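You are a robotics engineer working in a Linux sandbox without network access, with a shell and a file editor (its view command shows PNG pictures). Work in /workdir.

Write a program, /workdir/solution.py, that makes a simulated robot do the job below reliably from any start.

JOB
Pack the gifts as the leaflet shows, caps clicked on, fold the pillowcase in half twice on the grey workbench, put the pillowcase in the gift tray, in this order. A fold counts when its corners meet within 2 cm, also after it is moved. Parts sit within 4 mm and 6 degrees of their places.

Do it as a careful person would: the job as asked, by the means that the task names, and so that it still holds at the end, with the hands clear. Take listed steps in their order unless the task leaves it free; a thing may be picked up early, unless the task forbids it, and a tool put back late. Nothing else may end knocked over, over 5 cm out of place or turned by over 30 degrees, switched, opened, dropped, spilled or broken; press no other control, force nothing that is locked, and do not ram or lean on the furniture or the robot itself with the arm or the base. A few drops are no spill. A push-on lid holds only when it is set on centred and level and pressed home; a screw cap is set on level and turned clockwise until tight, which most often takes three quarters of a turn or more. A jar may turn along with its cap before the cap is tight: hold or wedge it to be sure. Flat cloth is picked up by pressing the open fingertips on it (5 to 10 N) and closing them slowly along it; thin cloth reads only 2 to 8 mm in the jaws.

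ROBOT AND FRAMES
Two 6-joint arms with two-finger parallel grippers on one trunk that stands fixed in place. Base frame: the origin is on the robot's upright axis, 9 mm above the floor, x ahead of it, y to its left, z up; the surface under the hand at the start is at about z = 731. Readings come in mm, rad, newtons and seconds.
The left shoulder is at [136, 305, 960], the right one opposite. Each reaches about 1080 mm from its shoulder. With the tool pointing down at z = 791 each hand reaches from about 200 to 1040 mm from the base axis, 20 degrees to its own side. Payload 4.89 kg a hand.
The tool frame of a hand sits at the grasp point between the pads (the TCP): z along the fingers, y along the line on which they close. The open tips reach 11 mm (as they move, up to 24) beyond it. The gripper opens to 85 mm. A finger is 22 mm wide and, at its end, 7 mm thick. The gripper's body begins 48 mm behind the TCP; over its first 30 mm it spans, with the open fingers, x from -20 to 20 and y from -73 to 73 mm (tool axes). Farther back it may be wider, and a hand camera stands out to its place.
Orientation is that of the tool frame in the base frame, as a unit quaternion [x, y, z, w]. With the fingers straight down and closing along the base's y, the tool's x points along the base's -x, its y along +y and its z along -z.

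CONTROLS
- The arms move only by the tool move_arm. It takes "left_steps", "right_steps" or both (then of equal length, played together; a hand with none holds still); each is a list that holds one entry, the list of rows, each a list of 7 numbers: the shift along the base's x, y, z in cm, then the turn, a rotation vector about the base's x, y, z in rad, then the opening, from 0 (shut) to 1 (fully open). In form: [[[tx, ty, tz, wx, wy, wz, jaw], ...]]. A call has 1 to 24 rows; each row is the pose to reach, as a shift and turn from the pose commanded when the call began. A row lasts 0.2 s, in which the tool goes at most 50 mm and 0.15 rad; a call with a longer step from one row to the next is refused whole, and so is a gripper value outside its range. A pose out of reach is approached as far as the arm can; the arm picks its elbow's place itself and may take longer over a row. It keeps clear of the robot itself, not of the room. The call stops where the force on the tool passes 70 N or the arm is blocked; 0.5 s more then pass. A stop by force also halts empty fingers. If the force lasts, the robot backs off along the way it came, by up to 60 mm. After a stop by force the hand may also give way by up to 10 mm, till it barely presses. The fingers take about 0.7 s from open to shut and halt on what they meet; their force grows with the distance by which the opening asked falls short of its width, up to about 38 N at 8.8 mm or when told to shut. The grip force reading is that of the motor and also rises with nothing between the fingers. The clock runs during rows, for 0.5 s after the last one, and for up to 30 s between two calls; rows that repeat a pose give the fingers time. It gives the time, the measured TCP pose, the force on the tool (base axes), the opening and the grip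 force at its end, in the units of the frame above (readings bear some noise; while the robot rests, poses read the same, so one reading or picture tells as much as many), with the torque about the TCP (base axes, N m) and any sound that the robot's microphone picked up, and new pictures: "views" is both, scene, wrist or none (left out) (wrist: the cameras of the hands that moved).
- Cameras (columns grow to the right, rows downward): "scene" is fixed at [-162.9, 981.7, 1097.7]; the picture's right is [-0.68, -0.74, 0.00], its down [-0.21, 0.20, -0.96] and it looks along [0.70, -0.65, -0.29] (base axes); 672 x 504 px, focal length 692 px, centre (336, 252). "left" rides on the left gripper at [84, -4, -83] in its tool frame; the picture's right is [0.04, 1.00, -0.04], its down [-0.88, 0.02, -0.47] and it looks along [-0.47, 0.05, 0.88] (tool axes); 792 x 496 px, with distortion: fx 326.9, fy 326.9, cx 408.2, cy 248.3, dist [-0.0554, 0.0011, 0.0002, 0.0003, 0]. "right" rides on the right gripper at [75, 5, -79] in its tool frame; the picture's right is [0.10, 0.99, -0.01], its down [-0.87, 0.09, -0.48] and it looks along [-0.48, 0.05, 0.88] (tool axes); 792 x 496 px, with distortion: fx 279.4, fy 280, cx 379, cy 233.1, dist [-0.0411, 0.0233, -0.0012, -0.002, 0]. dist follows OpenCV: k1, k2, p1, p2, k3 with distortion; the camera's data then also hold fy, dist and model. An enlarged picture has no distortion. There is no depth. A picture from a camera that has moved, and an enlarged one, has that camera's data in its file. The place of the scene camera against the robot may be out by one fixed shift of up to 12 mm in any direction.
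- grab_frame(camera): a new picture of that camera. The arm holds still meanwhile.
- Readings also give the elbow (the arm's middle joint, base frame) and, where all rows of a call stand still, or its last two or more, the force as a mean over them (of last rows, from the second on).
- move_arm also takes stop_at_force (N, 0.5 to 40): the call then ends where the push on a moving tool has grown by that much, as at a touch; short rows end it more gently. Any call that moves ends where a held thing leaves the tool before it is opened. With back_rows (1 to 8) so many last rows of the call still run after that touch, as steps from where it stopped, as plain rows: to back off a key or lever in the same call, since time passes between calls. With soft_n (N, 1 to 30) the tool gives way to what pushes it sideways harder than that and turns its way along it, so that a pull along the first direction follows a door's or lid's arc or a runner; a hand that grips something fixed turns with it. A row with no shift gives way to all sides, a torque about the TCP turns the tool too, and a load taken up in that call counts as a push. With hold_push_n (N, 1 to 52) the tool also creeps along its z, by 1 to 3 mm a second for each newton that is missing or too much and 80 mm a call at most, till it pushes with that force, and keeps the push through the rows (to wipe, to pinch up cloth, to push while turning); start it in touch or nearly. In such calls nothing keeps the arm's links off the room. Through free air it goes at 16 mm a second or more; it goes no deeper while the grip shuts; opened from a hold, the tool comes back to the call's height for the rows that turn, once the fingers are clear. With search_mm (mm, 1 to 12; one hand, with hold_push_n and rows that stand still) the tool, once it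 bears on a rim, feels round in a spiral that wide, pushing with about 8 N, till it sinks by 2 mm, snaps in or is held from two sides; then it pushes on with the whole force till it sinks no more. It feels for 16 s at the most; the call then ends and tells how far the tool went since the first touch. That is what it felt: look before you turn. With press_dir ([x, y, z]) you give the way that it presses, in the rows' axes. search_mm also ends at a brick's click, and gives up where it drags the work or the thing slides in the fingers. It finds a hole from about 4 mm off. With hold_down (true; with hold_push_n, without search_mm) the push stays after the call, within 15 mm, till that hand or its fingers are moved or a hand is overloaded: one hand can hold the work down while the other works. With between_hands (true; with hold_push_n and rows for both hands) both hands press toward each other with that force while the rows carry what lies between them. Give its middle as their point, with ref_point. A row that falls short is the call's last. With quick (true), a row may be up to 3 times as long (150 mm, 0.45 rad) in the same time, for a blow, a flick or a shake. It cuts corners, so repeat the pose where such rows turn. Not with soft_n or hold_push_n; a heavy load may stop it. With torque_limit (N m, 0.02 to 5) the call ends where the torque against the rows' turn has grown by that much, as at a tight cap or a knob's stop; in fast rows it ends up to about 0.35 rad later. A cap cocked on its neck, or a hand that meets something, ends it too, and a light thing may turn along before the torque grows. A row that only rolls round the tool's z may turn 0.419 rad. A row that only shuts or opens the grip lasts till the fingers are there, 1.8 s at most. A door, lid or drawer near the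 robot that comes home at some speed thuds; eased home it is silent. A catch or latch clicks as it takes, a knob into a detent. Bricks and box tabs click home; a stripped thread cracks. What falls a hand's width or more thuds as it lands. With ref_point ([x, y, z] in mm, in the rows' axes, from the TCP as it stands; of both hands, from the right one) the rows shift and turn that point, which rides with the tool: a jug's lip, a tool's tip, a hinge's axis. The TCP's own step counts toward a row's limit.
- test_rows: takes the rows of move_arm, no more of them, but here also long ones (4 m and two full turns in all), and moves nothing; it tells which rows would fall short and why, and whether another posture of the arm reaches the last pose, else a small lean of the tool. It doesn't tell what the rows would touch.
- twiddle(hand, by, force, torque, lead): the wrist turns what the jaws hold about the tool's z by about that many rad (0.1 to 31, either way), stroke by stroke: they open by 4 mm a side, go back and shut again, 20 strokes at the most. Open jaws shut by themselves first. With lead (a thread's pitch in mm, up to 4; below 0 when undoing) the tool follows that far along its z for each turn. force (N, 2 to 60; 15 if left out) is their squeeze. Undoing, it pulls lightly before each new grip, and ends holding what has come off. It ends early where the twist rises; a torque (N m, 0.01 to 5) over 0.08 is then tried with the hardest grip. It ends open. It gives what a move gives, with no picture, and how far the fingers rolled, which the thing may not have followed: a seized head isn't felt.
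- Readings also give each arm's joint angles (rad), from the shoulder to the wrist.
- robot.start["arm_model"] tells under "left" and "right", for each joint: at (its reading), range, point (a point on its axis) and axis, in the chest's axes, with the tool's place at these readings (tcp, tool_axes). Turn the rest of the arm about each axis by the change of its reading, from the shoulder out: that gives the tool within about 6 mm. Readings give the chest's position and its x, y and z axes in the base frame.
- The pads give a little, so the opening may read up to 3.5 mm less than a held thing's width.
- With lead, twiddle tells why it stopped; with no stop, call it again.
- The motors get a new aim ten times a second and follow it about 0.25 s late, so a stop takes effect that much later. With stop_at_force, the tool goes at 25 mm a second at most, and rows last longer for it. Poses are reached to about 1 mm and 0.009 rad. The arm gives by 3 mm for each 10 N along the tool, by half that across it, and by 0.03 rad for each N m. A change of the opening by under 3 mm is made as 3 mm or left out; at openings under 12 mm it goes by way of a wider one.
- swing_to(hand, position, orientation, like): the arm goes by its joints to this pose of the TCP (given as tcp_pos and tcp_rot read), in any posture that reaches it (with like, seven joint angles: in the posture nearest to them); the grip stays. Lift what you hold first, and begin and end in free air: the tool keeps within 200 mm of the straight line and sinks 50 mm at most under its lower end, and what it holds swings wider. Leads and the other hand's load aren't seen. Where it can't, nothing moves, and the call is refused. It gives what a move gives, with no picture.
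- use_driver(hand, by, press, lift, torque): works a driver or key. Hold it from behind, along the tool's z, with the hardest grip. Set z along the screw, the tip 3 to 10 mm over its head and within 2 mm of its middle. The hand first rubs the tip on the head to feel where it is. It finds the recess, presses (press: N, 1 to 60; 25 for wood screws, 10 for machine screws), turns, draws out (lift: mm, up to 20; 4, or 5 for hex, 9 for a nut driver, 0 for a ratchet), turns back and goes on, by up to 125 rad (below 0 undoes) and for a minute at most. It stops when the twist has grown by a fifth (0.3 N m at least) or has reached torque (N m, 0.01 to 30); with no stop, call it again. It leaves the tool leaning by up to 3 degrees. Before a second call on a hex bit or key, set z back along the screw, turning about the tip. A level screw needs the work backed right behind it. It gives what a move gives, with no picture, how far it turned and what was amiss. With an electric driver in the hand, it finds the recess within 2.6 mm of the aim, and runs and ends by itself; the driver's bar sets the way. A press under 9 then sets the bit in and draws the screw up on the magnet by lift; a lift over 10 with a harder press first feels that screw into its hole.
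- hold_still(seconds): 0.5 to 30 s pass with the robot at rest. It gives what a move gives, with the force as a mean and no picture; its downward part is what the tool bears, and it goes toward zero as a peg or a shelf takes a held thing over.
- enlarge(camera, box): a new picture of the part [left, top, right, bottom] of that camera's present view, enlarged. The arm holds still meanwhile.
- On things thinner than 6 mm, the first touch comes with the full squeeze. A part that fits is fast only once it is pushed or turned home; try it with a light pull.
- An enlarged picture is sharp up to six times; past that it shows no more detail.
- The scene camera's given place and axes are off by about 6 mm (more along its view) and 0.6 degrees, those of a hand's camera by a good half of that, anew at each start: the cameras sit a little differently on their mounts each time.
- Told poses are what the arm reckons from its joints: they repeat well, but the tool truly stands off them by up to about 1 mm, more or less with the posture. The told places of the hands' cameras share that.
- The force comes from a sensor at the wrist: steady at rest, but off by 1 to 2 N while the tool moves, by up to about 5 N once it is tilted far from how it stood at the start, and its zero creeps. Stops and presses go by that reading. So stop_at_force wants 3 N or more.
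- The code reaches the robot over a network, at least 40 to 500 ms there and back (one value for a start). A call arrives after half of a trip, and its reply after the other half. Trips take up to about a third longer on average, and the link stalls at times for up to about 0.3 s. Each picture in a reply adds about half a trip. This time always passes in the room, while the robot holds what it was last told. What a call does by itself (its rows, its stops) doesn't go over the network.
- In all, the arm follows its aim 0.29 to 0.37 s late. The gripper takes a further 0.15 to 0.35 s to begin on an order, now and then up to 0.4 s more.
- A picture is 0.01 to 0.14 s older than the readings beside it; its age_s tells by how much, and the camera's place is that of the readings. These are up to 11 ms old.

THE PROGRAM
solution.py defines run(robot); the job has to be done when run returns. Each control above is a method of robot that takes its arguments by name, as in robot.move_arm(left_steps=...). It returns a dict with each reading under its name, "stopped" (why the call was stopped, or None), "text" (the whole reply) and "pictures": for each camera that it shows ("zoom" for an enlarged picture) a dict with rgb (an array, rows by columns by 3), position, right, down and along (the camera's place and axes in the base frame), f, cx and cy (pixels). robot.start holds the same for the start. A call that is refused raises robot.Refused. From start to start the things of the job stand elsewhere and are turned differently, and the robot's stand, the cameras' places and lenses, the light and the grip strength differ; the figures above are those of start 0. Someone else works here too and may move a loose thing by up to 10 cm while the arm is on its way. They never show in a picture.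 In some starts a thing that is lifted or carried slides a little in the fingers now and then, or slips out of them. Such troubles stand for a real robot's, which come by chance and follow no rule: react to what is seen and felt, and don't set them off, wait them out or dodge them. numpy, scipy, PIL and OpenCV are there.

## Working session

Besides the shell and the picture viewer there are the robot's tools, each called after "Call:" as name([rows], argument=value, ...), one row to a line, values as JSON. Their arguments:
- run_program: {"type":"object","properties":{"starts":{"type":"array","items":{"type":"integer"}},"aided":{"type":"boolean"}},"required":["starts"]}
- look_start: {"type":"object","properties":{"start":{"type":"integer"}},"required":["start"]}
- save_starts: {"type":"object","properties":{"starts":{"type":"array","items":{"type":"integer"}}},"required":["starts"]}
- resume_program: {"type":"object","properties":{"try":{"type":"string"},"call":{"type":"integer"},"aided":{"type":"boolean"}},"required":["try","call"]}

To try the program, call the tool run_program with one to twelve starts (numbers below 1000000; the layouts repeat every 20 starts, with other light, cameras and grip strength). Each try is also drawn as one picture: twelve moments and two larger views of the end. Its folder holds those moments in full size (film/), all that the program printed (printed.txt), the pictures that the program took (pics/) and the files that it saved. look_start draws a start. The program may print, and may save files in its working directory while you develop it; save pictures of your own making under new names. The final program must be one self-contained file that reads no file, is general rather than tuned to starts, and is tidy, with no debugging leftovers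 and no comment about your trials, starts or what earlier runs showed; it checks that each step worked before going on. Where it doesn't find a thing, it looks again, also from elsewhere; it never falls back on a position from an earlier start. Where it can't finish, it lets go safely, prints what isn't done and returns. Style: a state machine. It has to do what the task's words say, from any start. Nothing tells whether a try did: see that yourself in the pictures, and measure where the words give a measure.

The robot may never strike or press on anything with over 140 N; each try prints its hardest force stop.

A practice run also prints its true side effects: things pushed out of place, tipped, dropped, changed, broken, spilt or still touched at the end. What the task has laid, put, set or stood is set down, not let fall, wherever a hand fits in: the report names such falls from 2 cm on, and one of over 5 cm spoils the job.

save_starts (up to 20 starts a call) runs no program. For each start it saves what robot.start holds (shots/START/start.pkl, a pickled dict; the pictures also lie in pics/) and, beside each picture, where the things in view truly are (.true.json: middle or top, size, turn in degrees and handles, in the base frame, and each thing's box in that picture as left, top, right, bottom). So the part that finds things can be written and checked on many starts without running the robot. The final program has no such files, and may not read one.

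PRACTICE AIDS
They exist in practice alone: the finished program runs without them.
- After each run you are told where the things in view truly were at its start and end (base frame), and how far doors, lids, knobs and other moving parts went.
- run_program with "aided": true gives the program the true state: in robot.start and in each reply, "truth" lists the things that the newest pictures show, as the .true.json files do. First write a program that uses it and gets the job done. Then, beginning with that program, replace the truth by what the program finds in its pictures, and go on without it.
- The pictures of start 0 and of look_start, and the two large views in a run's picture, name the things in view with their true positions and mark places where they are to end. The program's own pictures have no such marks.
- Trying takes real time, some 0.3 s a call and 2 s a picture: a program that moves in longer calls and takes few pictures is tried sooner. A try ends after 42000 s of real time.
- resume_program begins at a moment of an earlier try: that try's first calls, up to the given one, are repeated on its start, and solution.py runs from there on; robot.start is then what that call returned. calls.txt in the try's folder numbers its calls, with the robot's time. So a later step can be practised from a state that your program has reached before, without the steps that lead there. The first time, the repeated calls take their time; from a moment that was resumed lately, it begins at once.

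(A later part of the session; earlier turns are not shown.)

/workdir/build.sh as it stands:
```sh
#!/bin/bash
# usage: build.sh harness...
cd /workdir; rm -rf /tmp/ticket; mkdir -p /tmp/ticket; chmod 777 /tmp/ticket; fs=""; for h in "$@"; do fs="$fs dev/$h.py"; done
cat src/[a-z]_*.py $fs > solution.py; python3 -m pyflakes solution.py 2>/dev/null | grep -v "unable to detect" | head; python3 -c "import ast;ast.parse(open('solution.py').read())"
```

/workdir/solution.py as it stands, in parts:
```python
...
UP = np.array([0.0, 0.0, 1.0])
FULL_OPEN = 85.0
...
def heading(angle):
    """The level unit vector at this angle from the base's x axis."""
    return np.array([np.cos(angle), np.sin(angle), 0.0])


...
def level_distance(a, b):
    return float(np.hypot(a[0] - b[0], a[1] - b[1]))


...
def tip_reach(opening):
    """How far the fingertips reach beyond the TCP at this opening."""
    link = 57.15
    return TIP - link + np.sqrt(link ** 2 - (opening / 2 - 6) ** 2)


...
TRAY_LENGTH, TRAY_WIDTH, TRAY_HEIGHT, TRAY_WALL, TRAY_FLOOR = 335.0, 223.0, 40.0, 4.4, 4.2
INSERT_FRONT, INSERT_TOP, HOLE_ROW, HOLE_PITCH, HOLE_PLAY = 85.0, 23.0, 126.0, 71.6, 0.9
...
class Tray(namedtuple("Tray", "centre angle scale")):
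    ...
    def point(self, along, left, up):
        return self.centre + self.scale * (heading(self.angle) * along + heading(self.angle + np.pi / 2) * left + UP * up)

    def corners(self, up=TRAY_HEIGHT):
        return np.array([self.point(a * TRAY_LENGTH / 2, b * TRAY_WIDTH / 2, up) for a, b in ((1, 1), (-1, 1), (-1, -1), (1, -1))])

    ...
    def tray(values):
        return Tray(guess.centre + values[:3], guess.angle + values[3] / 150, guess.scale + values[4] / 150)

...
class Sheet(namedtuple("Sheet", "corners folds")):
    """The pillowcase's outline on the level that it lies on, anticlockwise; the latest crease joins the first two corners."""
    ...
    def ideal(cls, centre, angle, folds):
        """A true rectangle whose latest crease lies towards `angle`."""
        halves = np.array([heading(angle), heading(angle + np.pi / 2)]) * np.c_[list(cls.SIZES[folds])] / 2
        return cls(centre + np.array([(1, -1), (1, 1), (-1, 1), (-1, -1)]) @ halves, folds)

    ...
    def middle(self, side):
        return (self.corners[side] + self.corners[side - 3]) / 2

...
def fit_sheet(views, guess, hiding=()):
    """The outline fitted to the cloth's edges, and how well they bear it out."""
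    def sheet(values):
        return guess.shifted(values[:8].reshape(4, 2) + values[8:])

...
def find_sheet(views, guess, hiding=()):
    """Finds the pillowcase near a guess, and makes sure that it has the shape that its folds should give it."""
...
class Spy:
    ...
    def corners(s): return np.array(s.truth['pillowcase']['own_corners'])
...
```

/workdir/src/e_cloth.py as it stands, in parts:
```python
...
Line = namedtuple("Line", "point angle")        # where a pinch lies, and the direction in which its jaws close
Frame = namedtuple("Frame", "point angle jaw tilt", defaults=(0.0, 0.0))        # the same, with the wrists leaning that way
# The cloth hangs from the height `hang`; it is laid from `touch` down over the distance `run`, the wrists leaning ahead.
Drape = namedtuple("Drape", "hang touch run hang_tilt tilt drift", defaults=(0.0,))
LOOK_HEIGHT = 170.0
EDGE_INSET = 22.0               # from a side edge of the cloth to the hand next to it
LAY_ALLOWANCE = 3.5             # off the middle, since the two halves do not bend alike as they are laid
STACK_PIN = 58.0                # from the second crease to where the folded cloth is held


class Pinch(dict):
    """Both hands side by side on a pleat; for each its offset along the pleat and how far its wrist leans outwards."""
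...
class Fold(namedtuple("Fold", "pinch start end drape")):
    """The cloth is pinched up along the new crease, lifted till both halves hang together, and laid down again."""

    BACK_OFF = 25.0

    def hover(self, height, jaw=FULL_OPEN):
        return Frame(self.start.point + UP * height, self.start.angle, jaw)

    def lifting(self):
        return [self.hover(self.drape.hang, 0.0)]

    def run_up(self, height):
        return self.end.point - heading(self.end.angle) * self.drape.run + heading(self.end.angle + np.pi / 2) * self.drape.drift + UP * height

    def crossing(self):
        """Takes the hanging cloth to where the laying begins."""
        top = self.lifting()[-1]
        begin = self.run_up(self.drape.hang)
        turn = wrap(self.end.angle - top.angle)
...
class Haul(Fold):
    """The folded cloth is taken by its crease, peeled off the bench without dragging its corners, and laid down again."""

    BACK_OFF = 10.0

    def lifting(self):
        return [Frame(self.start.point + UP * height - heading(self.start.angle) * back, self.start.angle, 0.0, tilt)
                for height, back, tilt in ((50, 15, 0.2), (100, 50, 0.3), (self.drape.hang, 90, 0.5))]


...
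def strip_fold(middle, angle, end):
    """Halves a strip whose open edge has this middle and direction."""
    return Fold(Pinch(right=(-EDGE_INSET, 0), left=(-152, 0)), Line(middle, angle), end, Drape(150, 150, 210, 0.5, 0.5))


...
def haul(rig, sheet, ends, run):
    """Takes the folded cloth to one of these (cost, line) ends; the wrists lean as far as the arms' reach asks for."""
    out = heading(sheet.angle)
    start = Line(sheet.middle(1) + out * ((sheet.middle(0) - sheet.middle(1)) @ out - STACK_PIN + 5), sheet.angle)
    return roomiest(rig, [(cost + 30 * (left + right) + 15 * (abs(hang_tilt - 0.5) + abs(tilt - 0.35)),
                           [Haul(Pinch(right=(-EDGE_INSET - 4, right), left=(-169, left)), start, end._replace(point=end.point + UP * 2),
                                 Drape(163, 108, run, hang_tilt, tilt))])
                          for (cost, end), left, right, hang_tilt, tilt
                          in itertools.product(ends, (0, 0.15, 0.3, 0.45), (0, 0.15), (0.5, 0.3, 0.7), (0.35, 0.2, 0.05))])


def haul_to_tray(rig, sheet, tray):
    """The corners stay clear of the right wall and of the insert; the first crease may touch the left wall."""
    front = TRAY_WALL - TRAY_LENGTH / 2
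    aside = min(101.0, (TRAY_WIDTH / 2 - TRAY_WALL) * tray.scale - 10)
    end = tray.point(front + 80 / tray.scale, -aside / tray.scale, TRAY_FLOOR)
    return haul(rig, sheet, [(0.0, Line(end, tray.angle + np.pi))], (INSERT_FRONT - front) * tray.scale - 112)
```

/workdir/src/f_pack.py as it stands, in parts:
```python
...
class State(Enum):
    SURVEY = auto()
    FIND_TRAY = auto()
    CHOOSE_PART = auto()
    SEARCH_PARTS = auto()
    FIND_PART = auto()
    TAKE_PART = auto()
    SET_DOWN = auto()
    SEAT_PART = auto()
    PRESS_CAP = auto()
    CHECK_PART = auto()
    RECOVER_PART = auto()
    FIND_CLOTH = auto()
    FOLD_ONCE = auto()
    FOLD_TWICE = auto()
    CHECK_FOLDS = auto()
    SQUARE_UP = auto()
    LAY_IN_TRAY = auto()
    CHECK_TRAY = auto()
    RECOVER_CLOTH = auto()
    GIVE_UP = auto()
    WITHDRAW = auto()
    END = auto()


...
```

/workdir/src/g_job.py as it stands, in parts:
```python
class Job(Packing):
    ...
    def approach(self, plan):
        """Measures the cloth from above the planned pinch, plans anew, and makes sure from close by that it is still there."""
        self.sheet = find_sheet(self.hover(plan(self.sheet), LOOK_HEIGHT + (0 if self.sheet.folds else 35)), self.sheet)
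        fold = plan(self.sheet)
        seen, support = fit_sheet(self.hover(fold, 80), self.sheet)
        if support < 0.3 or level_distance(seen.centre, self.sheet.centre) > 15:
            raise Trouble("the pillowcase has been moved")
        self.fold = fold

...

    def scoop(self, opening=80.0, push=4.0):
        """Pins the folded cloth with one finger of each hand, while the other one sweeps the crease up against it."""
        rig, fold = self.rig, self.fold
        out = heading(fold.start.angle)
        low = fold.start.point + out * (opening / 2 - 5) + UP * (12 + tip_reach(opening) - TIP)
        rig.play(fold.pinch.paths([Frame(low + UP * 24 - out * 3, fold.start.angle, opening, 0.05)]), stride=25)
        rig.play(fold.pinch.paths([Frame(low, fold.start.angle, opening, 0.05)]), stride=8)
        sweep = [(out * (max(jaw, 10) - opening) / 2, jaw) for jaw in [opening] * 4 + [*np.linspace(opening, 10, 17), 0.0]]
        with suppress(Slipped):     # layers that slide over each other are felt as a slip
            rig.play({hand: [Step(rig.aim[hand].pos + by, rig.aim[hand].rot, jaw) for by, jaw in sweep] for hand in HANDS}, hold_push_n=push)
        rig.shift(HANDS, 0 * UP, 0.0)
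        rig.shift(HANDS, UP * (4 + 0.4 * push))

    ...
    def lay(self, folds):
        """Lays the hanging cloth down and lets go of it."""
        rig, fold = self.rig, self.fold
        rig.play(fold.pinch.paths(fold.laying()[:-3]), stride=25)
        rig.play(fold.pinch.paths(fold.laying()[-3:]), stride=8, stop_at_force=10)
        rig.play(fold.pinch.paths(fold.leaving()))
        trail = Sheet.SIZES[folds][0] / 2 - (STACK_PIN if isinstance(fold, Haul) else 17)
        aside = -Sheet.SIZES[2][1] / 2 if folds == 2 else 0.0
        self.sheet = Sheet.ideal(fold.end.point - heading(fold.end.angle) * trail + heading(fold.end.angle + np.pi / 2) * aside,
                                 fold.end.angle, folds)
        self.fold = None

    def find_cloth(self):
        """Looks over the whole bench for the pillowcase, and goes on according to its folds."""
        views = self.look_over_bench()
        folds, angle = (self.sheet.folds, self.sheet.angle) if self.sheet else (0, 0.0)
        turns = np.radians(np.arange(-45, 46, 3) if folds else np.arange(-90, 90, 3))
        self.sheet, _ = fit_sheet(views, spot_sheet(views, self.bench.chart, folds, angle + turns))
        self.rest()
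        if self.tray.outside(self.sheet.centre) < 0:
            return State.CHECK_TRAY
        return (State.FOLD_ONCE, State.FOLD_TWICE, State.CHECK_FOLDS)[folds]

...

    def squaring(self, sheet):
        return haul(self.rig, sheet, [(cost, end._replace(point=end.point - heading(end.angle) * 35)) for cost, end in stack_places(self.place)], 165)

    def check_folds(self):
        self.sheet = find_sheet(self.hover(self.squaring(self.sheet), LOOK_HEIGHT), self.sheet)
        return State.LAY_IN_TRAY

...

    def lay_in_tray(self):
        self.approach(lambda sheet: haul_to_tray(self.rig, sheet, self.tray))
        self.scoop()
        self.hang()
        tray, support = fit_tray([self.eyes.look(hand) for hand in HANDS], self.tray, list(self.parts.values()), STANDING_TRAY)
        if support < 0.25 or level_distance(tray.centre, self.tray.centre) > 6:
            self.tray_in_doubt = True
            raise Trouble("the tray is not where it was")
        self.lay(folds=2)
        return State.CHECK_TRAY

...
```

```bash
cd /workdir && cat dev/h_base.py dev/h_job.py dev/h_fast.py dev/x3.py dev/x1.py; cat cl.sh
```

```text
# ---- dev harness
import time
np.set_printoptions(precision=1, suppress=True, linewidth=170)
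def log(*a):
    open('log.txt','a').write(' '.join(str(x) for x in a)+'\n')
class Watchdog(BaseException): pass
LIMIT=3000
class Spy:
    """wraps the robot: logs every call and keeps the truth"""
    def __init__(s,robot):
        s._r=robot; s.start=robot.start; s.Refused=robot.Refused; s.truth={}; s.n=0; s.t0=time.time(); s._take(robot.start); s.sc=robot.start['pictures'].get('scene')
    def _take(s,r):
        for t in r.get('truth') or []: s.truth[t['name']+('_top' if 'top' in t else '')]=t
    def __getattr__(s,name):
        f=getattr(s._r,name)
        def call(**kw):
            if time.time()-s.t0>LIMIT or s.n>1500: log('CL WATCHDOG'); raise Watchdog()
            r=f(**kw); s.n+=1; s.last=r; s._take(r)
            hs=[h for h in HANDS if h+'_steps' in kw or kw.get('hand')==h] or (HANDS if name=='hold_still' else [])
            if 'left_tcp_pos' in r:
                opt={k:v for k,v in kw.items() if not k.endswith('_steps')}
                extra={k:v for k,v in r.items() if not k.startswith(('left_tcp','right_tcp','left_con','right_con','left_wr','right_wr','left_op','right_op','left_gr','right_gr','left_jo','right_jo','left_el','right_el','left_mean','right_mean','left joints','right joints','chest','stopped')) and k not in('text','pictures','truth','time_s','stopped','arm_model')}
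                log(f"  [{s.n}] t={r['time_s']} real={time.time()-s.t0:.0f}",opt or '',*[f"{h[0]}:{r[h+'_tcp_pos']} F{r[h+'_contact_force']} T{r[h+'_wrist_torque']} o{r[h+'_opening']} g{r[h+'_gripper_force']}" for h in hs],(r['stopped'] or '')[11:90],extra or '')
            return r
        return call
    def scene_zoom(s,p,half):
        if s.sc is None: s.sc=s.grab_frame(camera='scene')['pictures']['scene']
        c=s.sc; d=np.array(p)-c['position']; z=d@c['along']
        u=c['cx']+c['f']*(d@c['right'])/z; v=c['cy']+c['f']*(d@c['down'])/z; k=half*c['f']/z
        return s.enlarge(camera='scene',box=[int(b) for b in (max(0,u-k),max(0,v-k*.75),min(671,u+k),min(503,v+k*.75))])
    def corners(s): return np.array(s.truth['pillowcase']['own_corners'])
    def rep(s,tag,o,angle,at=None,half=160,cam=None):
        if cam: s.grab_frame(camera=cam)
        else: s.scene_zoom(o if at is None else at,half)
        t=heading(angle); C=s.corners(); v=np.cross(UP,t); T=s.truth['pillowcase']
        D=np.linalg.norm(C[:,None]-C[None],axis=2)
        log('CL',tag,' '.join('(%d %d %d)'%(round((c-o)@t),round((c-o)@v),round(c[2]-o[2])) for c in C),'top',round(T['top_z']-o[2]),'open',T['lies_open'],'d03 %d d12 %d max %d'%(D[0,3],D[1,2],D.max()))

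import pickle,traceback,os
LIMIT=7000; SKIP=False
def ticket():
    for k in range(99):
        try: os.mkdir('/tmp/ticket/%d'%k); return k
        except FileExistsError: pass
def pts(Q): return ' '.join('%d,%d'%(round(q[0]),round(q[1])) for q in Q)
class Dev(Job):
    def __init__(s,robot):
        s.spy=Spy(robot); super().__init__(s.spy); s.D=[]; s.tag='start'; s.i=ticket(); view=s.eyes.view; s.last=''
        def keep(hand,p):
            m=s.rig.measured(hand); q=dict(p); q['jpg']=cv2.imencode('.jpg',q.pop('rgb'),[1,97,cv2.IMWRITE_JPEG_SAMPLING_FACTOR,cv2.IMWRITE_JPEG_SAMPLING_FACTOR_444])[1]
            s.D.append(dict(tag=s.tag,kind=s.kind and s.kind.name,n=s.spy.n,hand=hand,pic=q,tcp=m.pos,rot=m.rot.as_quat(),jaw=m.jaw,truth=dict(s.spy.truth),zoom=p.get('dist') is None,tray=s.tray and tuple(s.tray),
                            sheet=s.sheet and tuple(s.sheet),parts={k.name:(v.middle,v.axis) for k,v in s.parts.items() if v},held=s.held and (s.held.middle,s.held.axis)))
            return view(hand,p)
        s.eyes.view=keep
        for st in State:
            if hasattr(s,st.name.lower()): setattr(s,st.name.lower(),s.wrapped(st,getattr(s,st.name.lower())))
        def err(p):
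            t=s.spy.truth.get(p.kind.name)
            if p.height<1: return 'hole'
            return '%s e%s t%.0f/%s'%(p.kind.name,p.middle-t['centre'],np.degrees(p.tilt),t['tilt']) if t else '%s at %s tilt %.0f'%(p.kind.name,p.middle,np.degrees(p.tilt))
        s.err=err
        for n in ('spot_part','confirm_part','fit_held'): s.watch(n,lambda r,n=n:log('TR  ',n[:4],(err(r[0]) if r[0] else 'none')+' sc %.2f'%r[1]))
        s.watch('fit_tray',lambda r:(log('FT',r[0].centre,'%.2f'%r[1]),s.tag=='LAY_IN_TRAY' and log('CL t%.2f/%.0f'%(r[1],level_distance(r[0].centre,s.tray.centre)))))
        def sup(r): s.sup=r[1]; log('FS',r[0].centre,'%.2f d%.0f'%(r[1],r[0].distortion))
        s.watch('fit_sheet',sup); s.watch('fit_corners',sup); s.watch('find_sheet',s.report)
    def watch(s,name,show):
        f=globals()[name]
        def g(*a,**k):
            r=f(*a,**k); show(r); return r
        globals()[name]=g
    def gap(s):
        C=s.spy.corners(); return np.linalg.norm(C[:,None]-C[None],axis=2).max()
    def report(s,sh):
        text='s%.2f d%.0f %.0fx%.0f'%(s.sup,sh.distortion,*sh.size)
        if 'pillowcase' in s.spy.truth:
            C=s.spy.corners(); A=np.array([-heading(sh.angle),heading(sh.angle+np.pi/2)]).T
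            if sh.folds==0: text='e'+pts([(sh.centre-C.mean(0))@A])
            if sh.folds==1: text=pts((C[:2]-C[:1:-1])@A)
            if sh.folds==2: text='%s G%.0f (%s)'%(pts((C[:3]-C[3])@A),s.gap(),text); log('ST',s.tag,pts((sh.corners-C[3])@A),'|',pts((C[:3]-C[3])@A),'%.1f'%np.degrees(wrap(sh.angle-s.place.angle-np.pi)))
        if sh.folds<2 or s.tag.startswith('CHECK'): log('CL',s.tag[-4:],text)
    def wrapped(s,st,f):
        def g():
            s.tag=st.name; log('TR',st.name,s.kind and s.kind.name,'n',s.spy.n)
            try: new=f()
            except Trouble as e: log('TR TROUBLE',e); s.kind or log('CL TROUBLE',st.name,str(e)[:60]); raise
            if st is State.TAKE_PART and s.transfer: log('TR   plan %.1f'%s.transfer.score,s.transfer.hand,s.transfer.target.middle)
            if st is State.CHECK_PART: log('TR   ->',new.name,s.err(s.parts[s.kind]),len(s.clicked))
            return new
        return g
    def hang(s):
        log('CL j%.0f/%.0f'%(s.rig.opening('right'),s.rig.opening('left'))+(' %s %s'%([v[1] for v in s.fold.pinch.values()],s.fold.drape[3:]) if s.tag=='LAY_IN_TRAY' else '').replace(' [0, 0]','').replace(' (0.5, 0.35)',''))
        super().hang()
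    def spot_parts(s,*a):
        if not SKIP: super().spot_parts(*a)
    def place_tray(s,tray):
        if SKIP: s.tray=tray
        else: super().place_tray(tray)
    def choose_part(s):
        if SKIP: s.packed=set(GIFTS+CAPS); log('CL x%.2f'%s.tray.scale)
        return super().choose_part()
def run(robot):
    s=Dev(robot)
    try: s.work()
    except Exception: log('TR EXC',traceback.format_exc()); log('CL EXC',traceback.format_exc()[-200:].replace('\n',' '))
    finally:
        import resource; log('RSS',resource.getrusage(0).ru_maxrss//1024,'cpu',time.process_time())
        pickle.dump(dict(D=s.D,truth=s.spy.truth,cams={h:(c.mount,c.cast) for h,c in s.eyes.cameras.items()}),open('pack.pkl','wb'))

import pickle,traceback,os
def ticket():
    for k in range(99):
        try: os.mkdir('/tmp/ticket/%d'%k); return k
        except FileExistsError: pass
def pts(Q): return ' '.join('%d,%d'%(round(q[0]),round(q[1])) for q in Q)
class Fast(Job):
    def __init__(s,robot,side=1):
        s.spy=spy=Spy(robot); super().__init__(spy); s.D=[]; s.i=ticket(); s.side=side; view=s.eyes.view; s.tag=''
        def keep(hand,p):
            m=s.rig.measured(hand); q=dict(p); q['jpg']=cv2.imencode('.jpg',q.pop('rgb'),[1,97,cv2.IMWRITE_JPEG_SAMPLING_FACTOR,cv2.IMWRITE_JPEG_SAMPLING_FACTOR_444])[1]
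            s.D.append(dict(tag=s.tag,n=spy.n,hand=hand,pic=q,tcp=m.pos,rot=m.rot.as_quat(),jaw=m.jaw,truth=dict(spy.truth),zoom=p.get('dist') is None,tray=tuple(s.tray),side=s.side,sheet=s.sheet and tuple(s.sheet),fold=s.fold and (tuple(s.fold.start),tuple(s.fold.end))))
            return view(hand,p)
        s.eyes.view=keep
        s.zt=zt=spy.truth['grey workbench_top']['top'][2]; C=spy.corners(); s.a=a=bearing(C[2]+C[3]-C[0]-C[1]); s.place=Line(at_height(C.mean(0),zt),a)
        tr=spy.truth['gift tray_top']; ta=np.radians(tr['yaw']); ta=a+wrap(4*(ta-a))/4; sc=tr['size'][1]/247
        s.tray=Tray(at_height(tr['top'],zt)+heading(ta)*39*sc,ta,sc)
    @property
    def hs(s): return ('right','left')[::s.side]      # open-edge hand, crease hand
    def rest(s): s.rig.travel({h:Step(np.array([380.0,540.0 if h=='left' else -540.0,s.zt+300]),pointing_down(0),85) for h in HANDS},s.zt+250)
    def shot(s,tag,hands=None):
        s.tag=tag; return [s.eyes.look(h) for h in hands or s.hs[:1]]
    def zoom(s,tag,r=45,hands=None):
        s.tag=tag; [s.eyes.closeup(h,s.rig.measured(h).pos+s.rig.measured(h).rot.apply([22,0,12]),r) for h in hands or s.hs[:1]]
    def gap(s):
        C=s.spy.corners(); return np.linalg.norm(C[:,None]-C[None],axis=2).max()
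    def axes(s,t): return np.array([-heading(t),s.side*heading(t+np.pi/2)]).T
    def C(s):
        C=s.spy.corners(); return C if s.side>0 else C[[1,0,3,2]]
    def rep(s,tag,t,hands=None):
        s.shot(tag,hands); C=s.C(); log('CL',tag,pts((C[:3]-C[3])@s.axes(t)),'G%.0f'%s.gap())
    def jaws(s): return 'j%.0f/%.0f'%tuple(s.rig.opening(h) for h in s.hs)
    def begin(s,fold):
        s.fold=fold; s.rig.travel(fold.pinch.poses(*fold.hover(80)),s.zt+130)
    def sure(s,*a):
        for k in range(3):
            s.gather(*a)
            if min(s.rig.opening(h) for h in HANDS)>1: return
            log('CL miss'); s.rig.shift(HANDS,UP*5,a[0]); s.rig.shift(HANDS,UP*40); st=s.fold.start; s.fold=s.fold._replace(start=st._replace(point=st.point+heading(st.angle)*1.5))
    def plan1(s,off=0,inset=22,dl=0,drift=0):
        P,d=s.place,205; A,L=heading(P.angle),heading(P.angle+np.pi/2); pinch=Pinch(left=(inset-151,0),right=(151-inset,0)); opts=[]
        for run,ht,back,turn in itertools.product((1.23,1.08),(.5,.65,.8),(20,0,35),np.radians([66,58,74,50])):
            an=P.angle+np.pi-turn*s.side; cr,sd=heading(an),heading(an+s.side*np.pi/2); mid=P.point-A*back-L*25*s.side; oe=mid-cr*d/2
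            oh=back+abs(cr@A)*d/2+abs(sd@A)*151-d
            opts.append((max(oh,0)+(ht-.5)*20+(1.23-run)*40,[Fold(pinch,Line(P.point+A*off,P.angle+np.pi+dl),Line(mid+cr*d/2,an),Drape(d,d,d*run,ht,.5,drift)),s.plan2(oe,bearing(sd),Line(oe+sd*60,bearing(sd)))]))
        return roomiest(s.rig,opts,30)
    def pair(s,a,b,sa=0,sb=0): return Pinch(zip(s.hs,[(-a*s.side,sa),(-b*s.side,sb)]))
    def plan2(s,mid,t,end,a=23,b=152,drift=0,run=210): return Fold(s.pair(a,b),Line(mid,t),end,Drape(150,150,run,.5,.5,drift))
    def fold1(s,**k):
        s.rest(); f=s.plan1(**k); s.begin(f); s.sure(48,8,1); s.hang(); s.lay(1); s.shot('strip'); C=s.C(); u=unit(C[0]+C[3]-C[1]-C[2])
        log('CL',pts((C[:2]-C[:1:-1])@s.axes(bearing(-u))))
    def stack_line(s):
        P=s.place; return Line(P.point-heading(P.angle)*120-heading(P.angle+np.pi/2)*97*s.side,P.angle+np.pi)
    def start2(s,off=-2,dl=0,**k):
        C=s.C(); t=bearing(C[1]+C[2]-C[0]-C[3]); s.end=s.stack_line(); s.begin(s.plan2(at_height(C.mean(0),s.zt)+heading(t)*off,t+dl*s.side,s.end,**k))
    def fold2(s,**k):
        s.start2(**k); s.sure(75,14,4); j=s.jaws(); s.hang(); s.rep(j,s.end.angle); s.lay(2); s.rep('f2',s.end.angle)
    def grip_line(s,L):
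        C=s.C(); e=s.end; out=heading(e.angle); log('CL @'+pts([((C[2]+C[3])/2-e.point)@s.axes(e.angle)]))
        return Line(e.point+out*(((C[2]+C[3])/2-e.point)@out+L+5),e.angle)
    def tray_line(s,wall=80):
        tr=s.tray; return Line(tr.point(-163,0,TRAY_FLOOR)+heading(tr.angle)*wall-heading(tr.angle+np.pi/2)*s.side*min(97,107*tr.scale-14)+UP*2,tr.angle+np.pi)
    def plan3(s,start,end,run,a=22,b=165):
        return roomiest(s.rig,[(30*(l+r)+15*(abs(ht-.5)+abs(t-.35)),[Haul(s.pair(a,b,*(r,l)[::s.side]),start,end,Drape(163,108,run,ht,t))])
                               for l,r,ht,t in itertools.product((0,.15,.3,.45),(0,.15),(.5,.3,.7),(.35,.2,.05))])
    def pleat(s,C0):
        s.shot('pleat'); D=(s.C()-C0)@s.axes(s.fold.start.angle); D[[0,3],0]*=-1; log('CL p',pts(D[[3,0,1,2]]))
    def diag(s,tag,line,far=110,pitches=(.8,.6,.4,.2),turns=(.7,)):
        p=line.point-heading(line.angle)*far+UP*3
        s.rig.travel({'left':Step(np.array([380.0,540.0,s.zt+300]),pointing_down(0),85)},s.zt+200)
        for turn in turns:
            for pitch in pitches:
                pose=viewpoint(p,line.angle-np.pi/2+turn,pitch,330)
                if s.rig.margin({'right':pose})>5 and pose.pos[2]>s.zt+150: break
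            s.rig.travel({'right':pose},s.zt+170); s.tag=tag; s.eyes.closeup('right',p,50)
    def to_tray(s,L=85,**k):
        f=s.plan3(s.grip_line(L),s.tray_line(),247*s.tray.scale-112,**k); s.begin(f); s.scoop(); j=s.jaws(); s.hang(); s.rep(j,f.end.angle); s.lay(2); s.rep('tray',f.end.angle)
        log('CL x%.2f'%s.tray.scale+(' %s %s'%([v[1] for v in f.pinch.values()],f.drape[3:])).replace(' [0, 0]','').replace(' (0.5, 0.35, 0.0)',''))
def run(robot):
    s=Fast(robot)
    try: trial(s)
    except Exception as e: log('CL EXC',repr(e)[:150],traceback.extract_tb(e.__traceback__)[-1].lineno)
    finally: pickle.dump(dict(D=s.D,truth=s.spy.truth,cams={h:(c.mount,c.cast) for h,c in s.eyes.cameras.items()}),open('pack.pkl','wb'))
def scoop2(s,opening,push,tilt):
    rig,f=s.rig,s.fold; out=heading(f.start.angle); al=heading(f.start.angle+np.pi/2)
    low=f.start.point+out*(opening/2-5)+UP*(12+tip_reach(opening)-TIP)
    rig.play(f.pinch.paths([Frame(low+UP*24-out*3,f.start.angle,opening,.05)]),stride=25)
    rig.play(f.pinch.paths([Frame(low,f.start.angle,opening,.05)]),stride=8)
    def step(h,j):
        a=rig.aim[h]; w=max(j,10); R=Rotation.from_rotvec(al*(min(tilt,np.arcsin(4.5/w))-.05)*(j<opening)); tip=a.rot.apply(UP*TIP)
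        return Step(a.pos+out*(w-opening)/2+tip-R.apply(tip)+UP*.6*(tip_reach(j)-tip_reach(opening)),R*a.rot,j)
    with suppress(Slipped): rig.play({h:[step(h,j) for j in [opening]*5+[*np.linspace(opening,10,17),0.0]] for h in HANDS},hold_push_n=push)
    rig.shift(HANDS,0*UP,0.0); rig.shift(HANDS,UP*(4+.4*push))
def lengths(s):
    s.shot('jh'); p=s.rig.measured('right'); return np.linalg.norm(s.C()[[3,0,1,2]]-p.pos-p.rot.apply(UP*TIP),axis=1)
def lay2(s,pinned):
    rig,f=s.rig,s.fold; out=heading(f.end.angle)
    rig.play(f.pinch.paths(f.laying()[:-3]),stride=25); rig.play(f.pinch.paths(f.laying()[-3:]),stride=8,stop_at_force=10); s.shot('down'); A=rel(s)
    if not pinned: rig.play(f.pinch.paths(f.leaving())); return A
    rig.play(f.pinch.paths([Frame(f.end.point+UP*10,f.end.angle,0,.05)])); rig.shift(HANDS,-UP*10,stride=2,stop_at_force=4)
    with suppress(Slipped): rig.play({h:[Step(rig.aim[h].pos+out*(j-8)/2+UP*(tip_reach(j)-TIP),rig.aim[h].rot,j) for j in (16,16,24,32,40,48,56,56)] for h in HANDS})
    rig.shift(HANDS,UP*90,56.,stride=15); return A
def rel(s): C=s.C(); return (C[:3]-C[3])@s.axes(s.end.angle)
def tight(s):
    for k in range(3):
        if s.rig.opening('right')<6.5: return
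        log('CL',s.jaws()); h='right'; a=s.rig.aim[h]
        s.rig.shift([h],-UP*6); a=s.rig.aim[h]
        with suppress(Slipped): s.rig.play({h:[a._replace(jaw=j) for j in (0,30,30,30,0,0)]},hold_push_n=10)
        s.rig.shift([h],UP*8,0.0)
def trial(s):
    L=[72,80,88][s.i%3]; tilt=[.05,.35][s.i//3%2]; push=[4,9][s.i//6]; log('CL',L,tilt,push)
    s.fold1(); s.start2(off=-2,drift=-25,a=22); s.sure(75,14,4); tight(s); j=s.jaws(); s.hang(); s.lay(2); s.rep(j,s.end.angle,HANDS)
    e=s.end; out=heading(e.angle)
    for k in range(4):
        R0=rel(s); m=s.C().mean(0); st=Line(e.point+out*((m-e.point)@out+L+10),e.angle)
        f=s.plan3(st,Line(e.point+out*(L-115),e.angle),135,b=155); f=f._replace(drape=f.drape._replace(touch=L+23)); s.begin(f); scoop2(s,min(85,165-L),push,tilt); j=s.jaws(); s.hang()
        D=lengths(s); D=D[1:]-D[0]-R0[:,0]; A=lay2(s,k%2==0); s.shot('re'); log('CL',j,'h%d,%d,%d'%tuple(D.round()),'d%d'%round((A-R0)[2,0]),pts(rel(s)-R0))
        if s.gap()>50: break
SKIP=True
class Dev(Dev):
    squared=0
    def check_folds(s):
        r=super().check_folds(); s.squared+=1
        return State.SQUARE_UP if s.squared<2 and (s.i%2 or s.gap()>19) else r
#!/bin/bash
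cd /workdir; for d in runs/$1_start*; do echo "${d##*start}: $(grep -h '^CL' $d/log.txt | sed 's/^CL //' | tr '\n' '|')"; done
```

```bash
cd /workdir && cat src/c_find.py | sed -n 1,200p
```

```text
# ---------------------------------------------------------------- finding the tray and the gifts

def ramp(values, low, high):
    return np.clip((values - low) / (high - low), 0, 1)


def blue(r, g, b):
    return ramp(np.minimum(b - g, 1.5 * (g - r)), 0.04, 0.14)


def bluish(r, g, b):
    return b - r


def purple(r, g, b):
    return ramp(np.minimum(b - 0.3 * g - 0.7 * r, 2 * (r - g)), 0.1, 0.22)


def green(r, g, b):
    return ramp(np.minimum(g - r, g - b), 0.04, 0.14)


def brown(r, g, b):
    return ramp(np.minimum(r - g - 0.15, g - b + 0.05), 0.13, 0.26)


def yellow(r, g, b):
    return ramp(np.minimum(g - b - 1.6 * (r - g), g - b + 2 * (r - g)), 0.05, 0.25)


def grey(r, g, b):
    """Where the picture is blown out, it may be grey or not."""
    return ramp(np.hypot(r - g, b - g), 0.13, 0.07) * np.where(g > np.log(245), 0.45, 1).astype(np.float32)


def wooden(r, g, b):
    return ramp(np.minimum(g - b, 2 * (r - g) + 0.1), 0.06, 0.16)


def white(r, g, b):
    least = np.minimum(np.minimum(r, g), b)
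    return ramp(least - ndimage.uniform_filter(least, 75), 0.0, 0.25) * ramp(np.hypot(r - g, b - g), 0.25, 0.12)


# A profile lists (radius, height) from the foot up, for a set of scale 1.
# `bright` tells at which height the colour shows best, for the part standing and lying.
Kind = namedtuple("Kind", "name profile colour bright")
OIL = Kind("lavender oil bottle", ((15.5, 0), (15.6, 25), (15.6, 46.5), (15.5, 53), (9.3, 59.7), (9.2, 80)), brown, (53, 12))
JAR = Kind("sleep balm jar", ((24.5, 0), (24.5, 20), (24.5, 33.7), (24.3, 36), (20.5, 36.1), (19.6, 44.8)), green, (36, 12))
MIST = Kind("pillow mist bottle", ((18.5, 0), (18.6, 27), (18.6, 57), (18.5, 72), (9.3, 82), (9.2, 90), (6.5, 90.2), (6.3, 104)),
            purple, (68, 68))
LID = Kind("balm lid", ((24.5, 0), (24.5, 15.4)), yellow, (13, 8))
CAP = Kind("white spray cap", ((12.5, 0), (12.5, 27.2)), white, (27, 14))
GIFTS, CAPS = (OIL, JAR, MIST), (LID, CAP)

TRAY_LENGTH, TRAY_WIDTH, TRAY_HEIGHT, TRAY_WALL, TRAY_FLOOR = 335.0, 223.0, 40.0, 4.4, 4.2
INSERT_FRONT, INSERT_TOP, HOLE_ROW, HOLE_PITCH, HOLE_PLAY = 85.0, 23.0, 126.0, 71.6, 0.9
BOARD = 8.0


def mosaic(views, chart, colour):
    """The mean over the pictures of how much each point of a chart has this colour."""
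    samples = [view.coarse.sample(chart.points(), view.coarse.layer(colour)) for view in views]
    return (sum(value * seen for value, seen in samples) / (sum(seen for _, seen in samples) + 0.5)).astype(np.float32)


def largest_patch(mask):
    labels, count = ndimage.label(mask)
    return labels == 1 + np.argmax(np.bincount(labels.ravel(), minlength=2)[1:])


class Bench:
    """The workbench as the pictures show it: its extent, its bare places and the wooden board on it."""

    def __init__(self, views, chart):
        self.chart = chart
        bare = largest_patch(ndimage.binary_opening(mosaic(views, chart, grey) > 0.6, iterations=2))
        self.hull = cv2.convexHull(np.argwhere(bare)[:, ::-1].astype(np.float32))
        self.room = (ndimage.distance_transform_edt(bare) * chart.cell).astype(np.float32)
        wood = ndimage.binary_opening(mosaic(views, chart.raised(BOARD), wooden) > 0.5, iterations=4)
        self.board = np.reshape([point for point in chart.raised(BOARD).points()[wood] if self.inside(point) > 0], (-1, 3))

    def inside(self, point):
        """How far a point lies within the bench's edges."""
        return cv2.pointPolygonTest(self.hull, self.chart.cells(point).tolist(), True) * self.chart.cell

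    def bare_round(self, points):
        return lookup(self.room, self.chart.cells(points))


def ring(centre, radius, first, second, count):
    """Points and tangents of a circle in the plane of two unit vectors."""
    angles = (np.arange(count)[:, None] + 0.5) * 2 * np.pi / count
    return centre + radius * (np.cos(angles) * first + np.sin(angles) * second), np.cos(angles) * second - np.sin(angles) * first


def stretch(start, end, count):
    """Points and tangents of a straight edge."""
    return start + (np.arange(count)[:, None] + 0.5) / count * (end - start), np.tile(unit(end - start), (count, 1))


def joined(edges):
    return tuple(np.concatenate(column) for column in zip(*edges))


class Tray(namedtuple("Tray", "centre angle scale")):
    """The gift tray; its centre is at the level of the workbench, and its holes lie towards `angle`."""

    def point(self, along, left, up):
        return self.centre + self.scale * (heading(self.angle) * along + heading(self.angle + np.pi / 2) * left + UP * up)

    def corners(self, up=TRAY_HEIGHT):
        return np.array([self.point(a * TRAY_LENGTH / 2, b * TRAY_WIDTH / 2, up) for a, b in ((1, 1), (-1, 1), (-1, -1), (1, -1))])

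    def outside(self, points):
        """How far points lie outside the walls, seen from above; below zero within them."""
        return np.maximum(abs((points - self.centre) @ heading(self.angle)) - self.scale * TRAY_LENGTH / 2,
                          abs((points - self.centre) @ heading(self.angle + np.pi / 2)) - self.scale * TRAY_WIDTH / 2)

    def rim(self, count=16):
        corners = self.corners()
        return joined(stretch(corners[k - 1], corners[k], count) for k in range(4))

    def outline(self):
        """The rim and the feet of the inner walls, all with the blue to their left."""
        near, side = TRAY_WALL - TRAY_LENGTH / 2, TRAY_WIDTH / 2 - TRAY_WALL
        feet = [[self.point(a, b, TRAY_FLOOR) for a, b in ((60, side), (near, side), (near, -side), (60, -side))],
                [self.point(a, b, INSERT_TOP) for a, b in ((INSERT_FRONT, -side), (-near, -side), (-near, side), (INSERT_FRONT, side))]]
        return joined([self.rim()] + [stretch(end, start, 10) for line in feet for start, end in zip(line, line[1:])])

    def hole(self, slot, kind):
        """The mouth of a hole (slot -1, 0 or 1) that suits this gift, as a part without height."""
        radius = kind.profile[0][0] + HOLE_PLAY
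        return Part(kind._replace(profile=((radius, 0), (radius, 0.01))), self.scale, self.point(HOLE_ROW, slot * HOLE_PITCH, INSERT_TOP), UP)

    def covers(self, point):
        return self.outside(point) < 0 and (point - self.centre) @ heading(self.angle) > INSERT_FRONT * self.scale

    def hides(self, eye, points):
        """Which points are sunk in the insert or lie behind a wall."""
        top, insert = self.corners()[0, 2], self.point(INSERT_FRONT, 0, INSERT_TOP - 1)
        through = points + (eye - points) * np.maximum(top - points[:, 2:], 0) / (eye[2] - points[:, 2:])
        within = self.outside(points) < 0
        sunk = within & (points[:, 2] < insert[2]) & ((points - insert) @ heading(self.angle) > 0)
        return sunk | (within != (self.outside(through) < np.where(within, -TRAY_WALL, 0)))

    def shows(self, eye, points):
        """Which points of the outline are seen from within the walls."""
        top = self.corners()[0, 2]
        through = points + (eye - points) * (top + 1 - points[:, 2:]) / (eye[2] - points[:, 2:])
        return self.outside(through) < np.where(points[:, 2] > top - 1, 0, -TRAY_WALL - 1)


def spot_tray(views, chart):
    """The place on the chart that looks most like a blue frame of the tray's size."""
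    blueness = mosaic(views, chart.raised(30), blue)
    around = Chart((0, 0, 0), chart.angle, (97 * chart.cell,) * 2, chart.cell).points()
    best = (-np.inf, None)
    for angle, scale in itertools.product(np.radians(np.arange(-90, 90, 4)), (0.92, 1.0, 1.08)):
        outside = Tray(np.zeros(3), angle, scale).outside(around)
        frame, floor = np.exp(-((outside + 3) / 12) ** 2), outside < -40
        match = cv2.filter2D(blueness, -1, frame / frame.sum() - floor / floor.sum(), borderType=cv2.BORDER_CONSTANT)
        if match.max() > best[0]:
            best = (match.max(), Tray(chart.place(cv2.minMaxLoc(match)[3]), angle, scale))
    if best[0] < 0.08:
        raise Trouble("the gift tray is not in sight")
    return best[1]


def fit_tray(views, guess, parts=(), spread=10.0):
    """The tray fitted to its edges, and how well they bear it out."""
    def blue_frame(values):         # the blue bleeds a little over the tray's edges
        return tray(values + (0, 0, -1.2, 0, 1.0))

    def tray(values):
        return Tray(guess.centre + values[:3], guess.angle + values[3] / 150, guess.scale + values[4] / 150)

    values, support = fit_edges(views, lambda v, eye: blue_frame(v).outline(), np.zeros(5), (16, 12, 8, 5, 3, 2, 2), spread,
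                                lambda v, eye, points: blue_frame(v).shows(eye, points) & in_sight(eye, points, parts), bluish)
    return tray(values), support


class Part(namedtuple("Part", "kind scale middle axis")):
    """A gift or a cap, with the middle of its axis and the direction from its foot to its top."""

    @property
    def profile(self):
        return np.array(self.kind.profile) * self.scale

    @property
    def radius(self):
        return self.kind.profile[0][0] * self.scale

    @property
    def height(self):
        return self.kind.profile[-1][1] * self.scale

    @property
```

```bash
cd /workdir && cp -r src src_bak_046 && python3 - <<'EOF'
import re
def sub(path, a, b, n=1):
    s=open(path).read(); assert a in s, (path,a); open(path,'w').write(s.replace(a,b,n))
e='src/e_cloth.py'; g='src/g_job.py'; f='src/f_pack.py'
sub(e,'''# The cloth hangs from the height `hang`; it is laid from `touch` down over the distance `run`, the wrists leaning ahead.
''','''# The cloth hangs from the height `hang`. It is laid from `touch` down, over `run` ahead and `drift` aside, the wrists leaning ahead.
''')
sub(e,'''STACK_PIN = 58.0                # from the second crease to where the folded cloth is held
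''','''STACK_PIN = 86.0                # from the corners to where the folded cloth is held
''')
sub(e,'''Drape(150, 150, 210, 0.5, 0.5))''','''Drape(150, 150, 210, 0.5, 0.5, -25))''')
sub(e,'''    out = heading(sheet.angle)
    start = Line(sheet.middle(1) + out * ((sheet.middle(0) - sheet.middle(1)) @ out - STACK_PIN + 5), sheet.angle)
''','''    start = Line(sheet.corners[2] + heading(sheet.angle) * STACK_PIN, sheet.angle)
''')
sub(e,'''Pinch(right=(-EDGE_INSET - 4, right), left=(-169, left))''','''Pinch(right=(-EDGE_INSET, right), left=(-155, left))''')
sub(e,'''Drape(163, 108, run''','''Drape(163, STACK_PIN + 13, run''')
sub(e,'''    aside = min(101.0, (TRAY_WIDTH / 2 - TRAY_WALL) * tray.scale - 10)
    end = tray.point(front + 80 / tray.scale, -aside / tray.scale, TRAY_FLOOR)
    return haul(rig, sheet, [(0.0, Line(end, tray.angle + np.pi))], (INSERT_FRONT - front) * tray.scale - 112)''',
'''    aside = min(97.0, (TRAY_WIDTH / 2 - TRAY_WALL) * tray.scale - 14)
    end = tray.point(front + 84 / tray.scale, -aside / tray.scale, TRAY_FLOOR)
    return haul(rig, sheet, [(0.0, Line(end, tray.angle + np.pi))], (INSERT_FRONT - front) * tray.scale - 114)''')
sub(e,'''    BACK_OFF = 25.0

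''','''    BACK_OFF = 25.0

    def outcome(self, folds):
        """The cloth as it is to lie."""
        ahead, aside = (17 - Sheet.SIZES[1][0] / 2, 0.0) if folds == 1 else np.multiply(Sheet.SIZES[2], (0.5, -0.5)) - (self.TRAIL, 0)
        return Sheet.ideal(self.end.point + heading(self.end.angle) * ahead + heading(self.end.angle + np.pi / 2) * aside, self.end.angle, folds)

''')
sub(e,'''    BACK_OFF = 25.0
''','''    BACK_OFF = 25.0
    TRAIL = 110.0               # how far behind the hands the corners of the twice folded cloth come to lie
''')
sub(e,'''    BACK_OFF = 10.0
''','''    BACK_OFF = 10.0
    TRAIL = STACK_PIN - 12
''')
sub(g,'''        trail = Sheet.SIZES[folds][0] / 2 - (STACK_PIN if isinstance(fold, Haul) else 17)
        aside = -Sheet.SIZES[2][1] / 2 if folds == 2 else 0.0
        self.sheet = Sheet.ideal(fold.end.point - heading(fold.end.angle) * trail + heading(fold.end.angle + np.pi / 2) * aside,
                                 fold.end.angle, folds)
        self.fold = None
''','''        self.sheet, self.fold = fold.outcome(folds), None
''')
sub(g,'''def scoop(self, opening=80.0, push=4.0):''','''def scoop(self, opening=FULL_OPEN, push=9.0):''')
sub(g,'''        sweep = [(out * (max(jaw, 10) - opening) / 2, jaw) for jaw in [opening] * 4 + [*np.linspace(opening, 10, 17), 0.0]]
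''','''        sweep = [(out * (max(jaw, 10) - opening) / 2 + UP * 0.6 * (tip_reach(jaw) - tip_reach(opening)), jaw)
                 for jaw in [opening] * 5 + [*np.linspace(opening, 10, 17), 0.0]]
''')
sub(g,'''        self.sheet = find_sheet(self.hover(plan(self.sheet), LOOK_HEIGHT + (0 if self.sheet.folds else 35)), self.sheet)
        fold = plan(self.sheet)
        seen, support = fit_sheet(self.hover(fold, 80), self.sheet)
        if support < 0.3 or level_distance(seen.centre, self.sheet.centre) > 15:
''','''        found = find_sheet(self.hover(plan(self.sheet), LOOK_HEIGHT + (0 if self.sheet.folds else 35)), self.sheet)
        if found.folds < 2 or level_distance(found.centre, self.sheet.centre) > 18:
            self.sheet = found      # four layers have a ragged outline, which tells their place less well than the laying did
        fold = plan(self.sheet)
        seen, support = fit_sheet(self.hover(fold, 80), found)
        if support < 0.3 or level_distance(seen.centre, found.centre) > 15:
''')
s=open(g).read()
a=s.index('    def squaring(self'); b=s.index('    def lay_in_tray')
s=s[:a]+s[b:]
s=s.replace('State.CHECK_FOLDS','State.LAY_IN_TRAY').replace('self.tray.centre) > 6:','self.tray.centre) > 12:')
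open(g,'w').write(s)
sub(f,'''    CHECK_FOLDS = auto()
    SQUARE_UP = auto()
''','')
EOF
./build.sh; wc -l solution.py; cat sum.py | head -40
```

```text
1896 solution.py
import sys,glob,re
import numpy as np
for d in sorted(glob.glob(f'/workdir/runs/{sys.argv[1]}*')):
    L=[l[3:].rstrip() for l in open(d+'/log.txt') if l.startswith('TR')]
    out=[]; st=''
    for l in L:
        for a in ('lavender ',' bottle','sleep balm ','pillow ','white spray ','balm '): l=l.replace(a,'')
        l=re.sub(' +',' ',l)
        if l.startswith(('TROUBLE','EXC')): out.append(f'[{st}: {l[8:60]}]')
        elif l[0]!=' ':
            st=l
            if l.startswith(('SEARCH','FIND_TRAY','GIVE')): out.append(l)
        elif l.startswith(' tray'): out.append(l[:-9])
        elif l.startswith(' ->') and 'CHOOSE' not in l: out.append(l)
        elif l.startswith(' plan') and float(l.split()[1])<4: out.append(f'({st}{l[:11]})')
        elif m:=re.search(r'e\[(.*)\] t(\d+)/(\d+) sc (.*)',l):
            e=np.array(m[1].split(),float); dt=abs(int(m[2])-int(m[3])); dt=min(dt,abs(180-int(m[2])-int(m[3]))) if re.search('lid|cap',l) else dt
            if np.hypot(*e[:2])>2.5 or abs(e[2])>3.5 or dt>5 or float(m[4])<(0.45 if st.startswith('SURVEY') or 'fit_' in l else 0.58): out.append(f'({st.split()[0]} n{st.split()[-1]}{l})')
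        elif 'hole' in l and float(l.split()[-1])<0.7 or 'none' in l: out.append(f'({st}{l})')
    print(d[-9:],'last:',st,*out)
```

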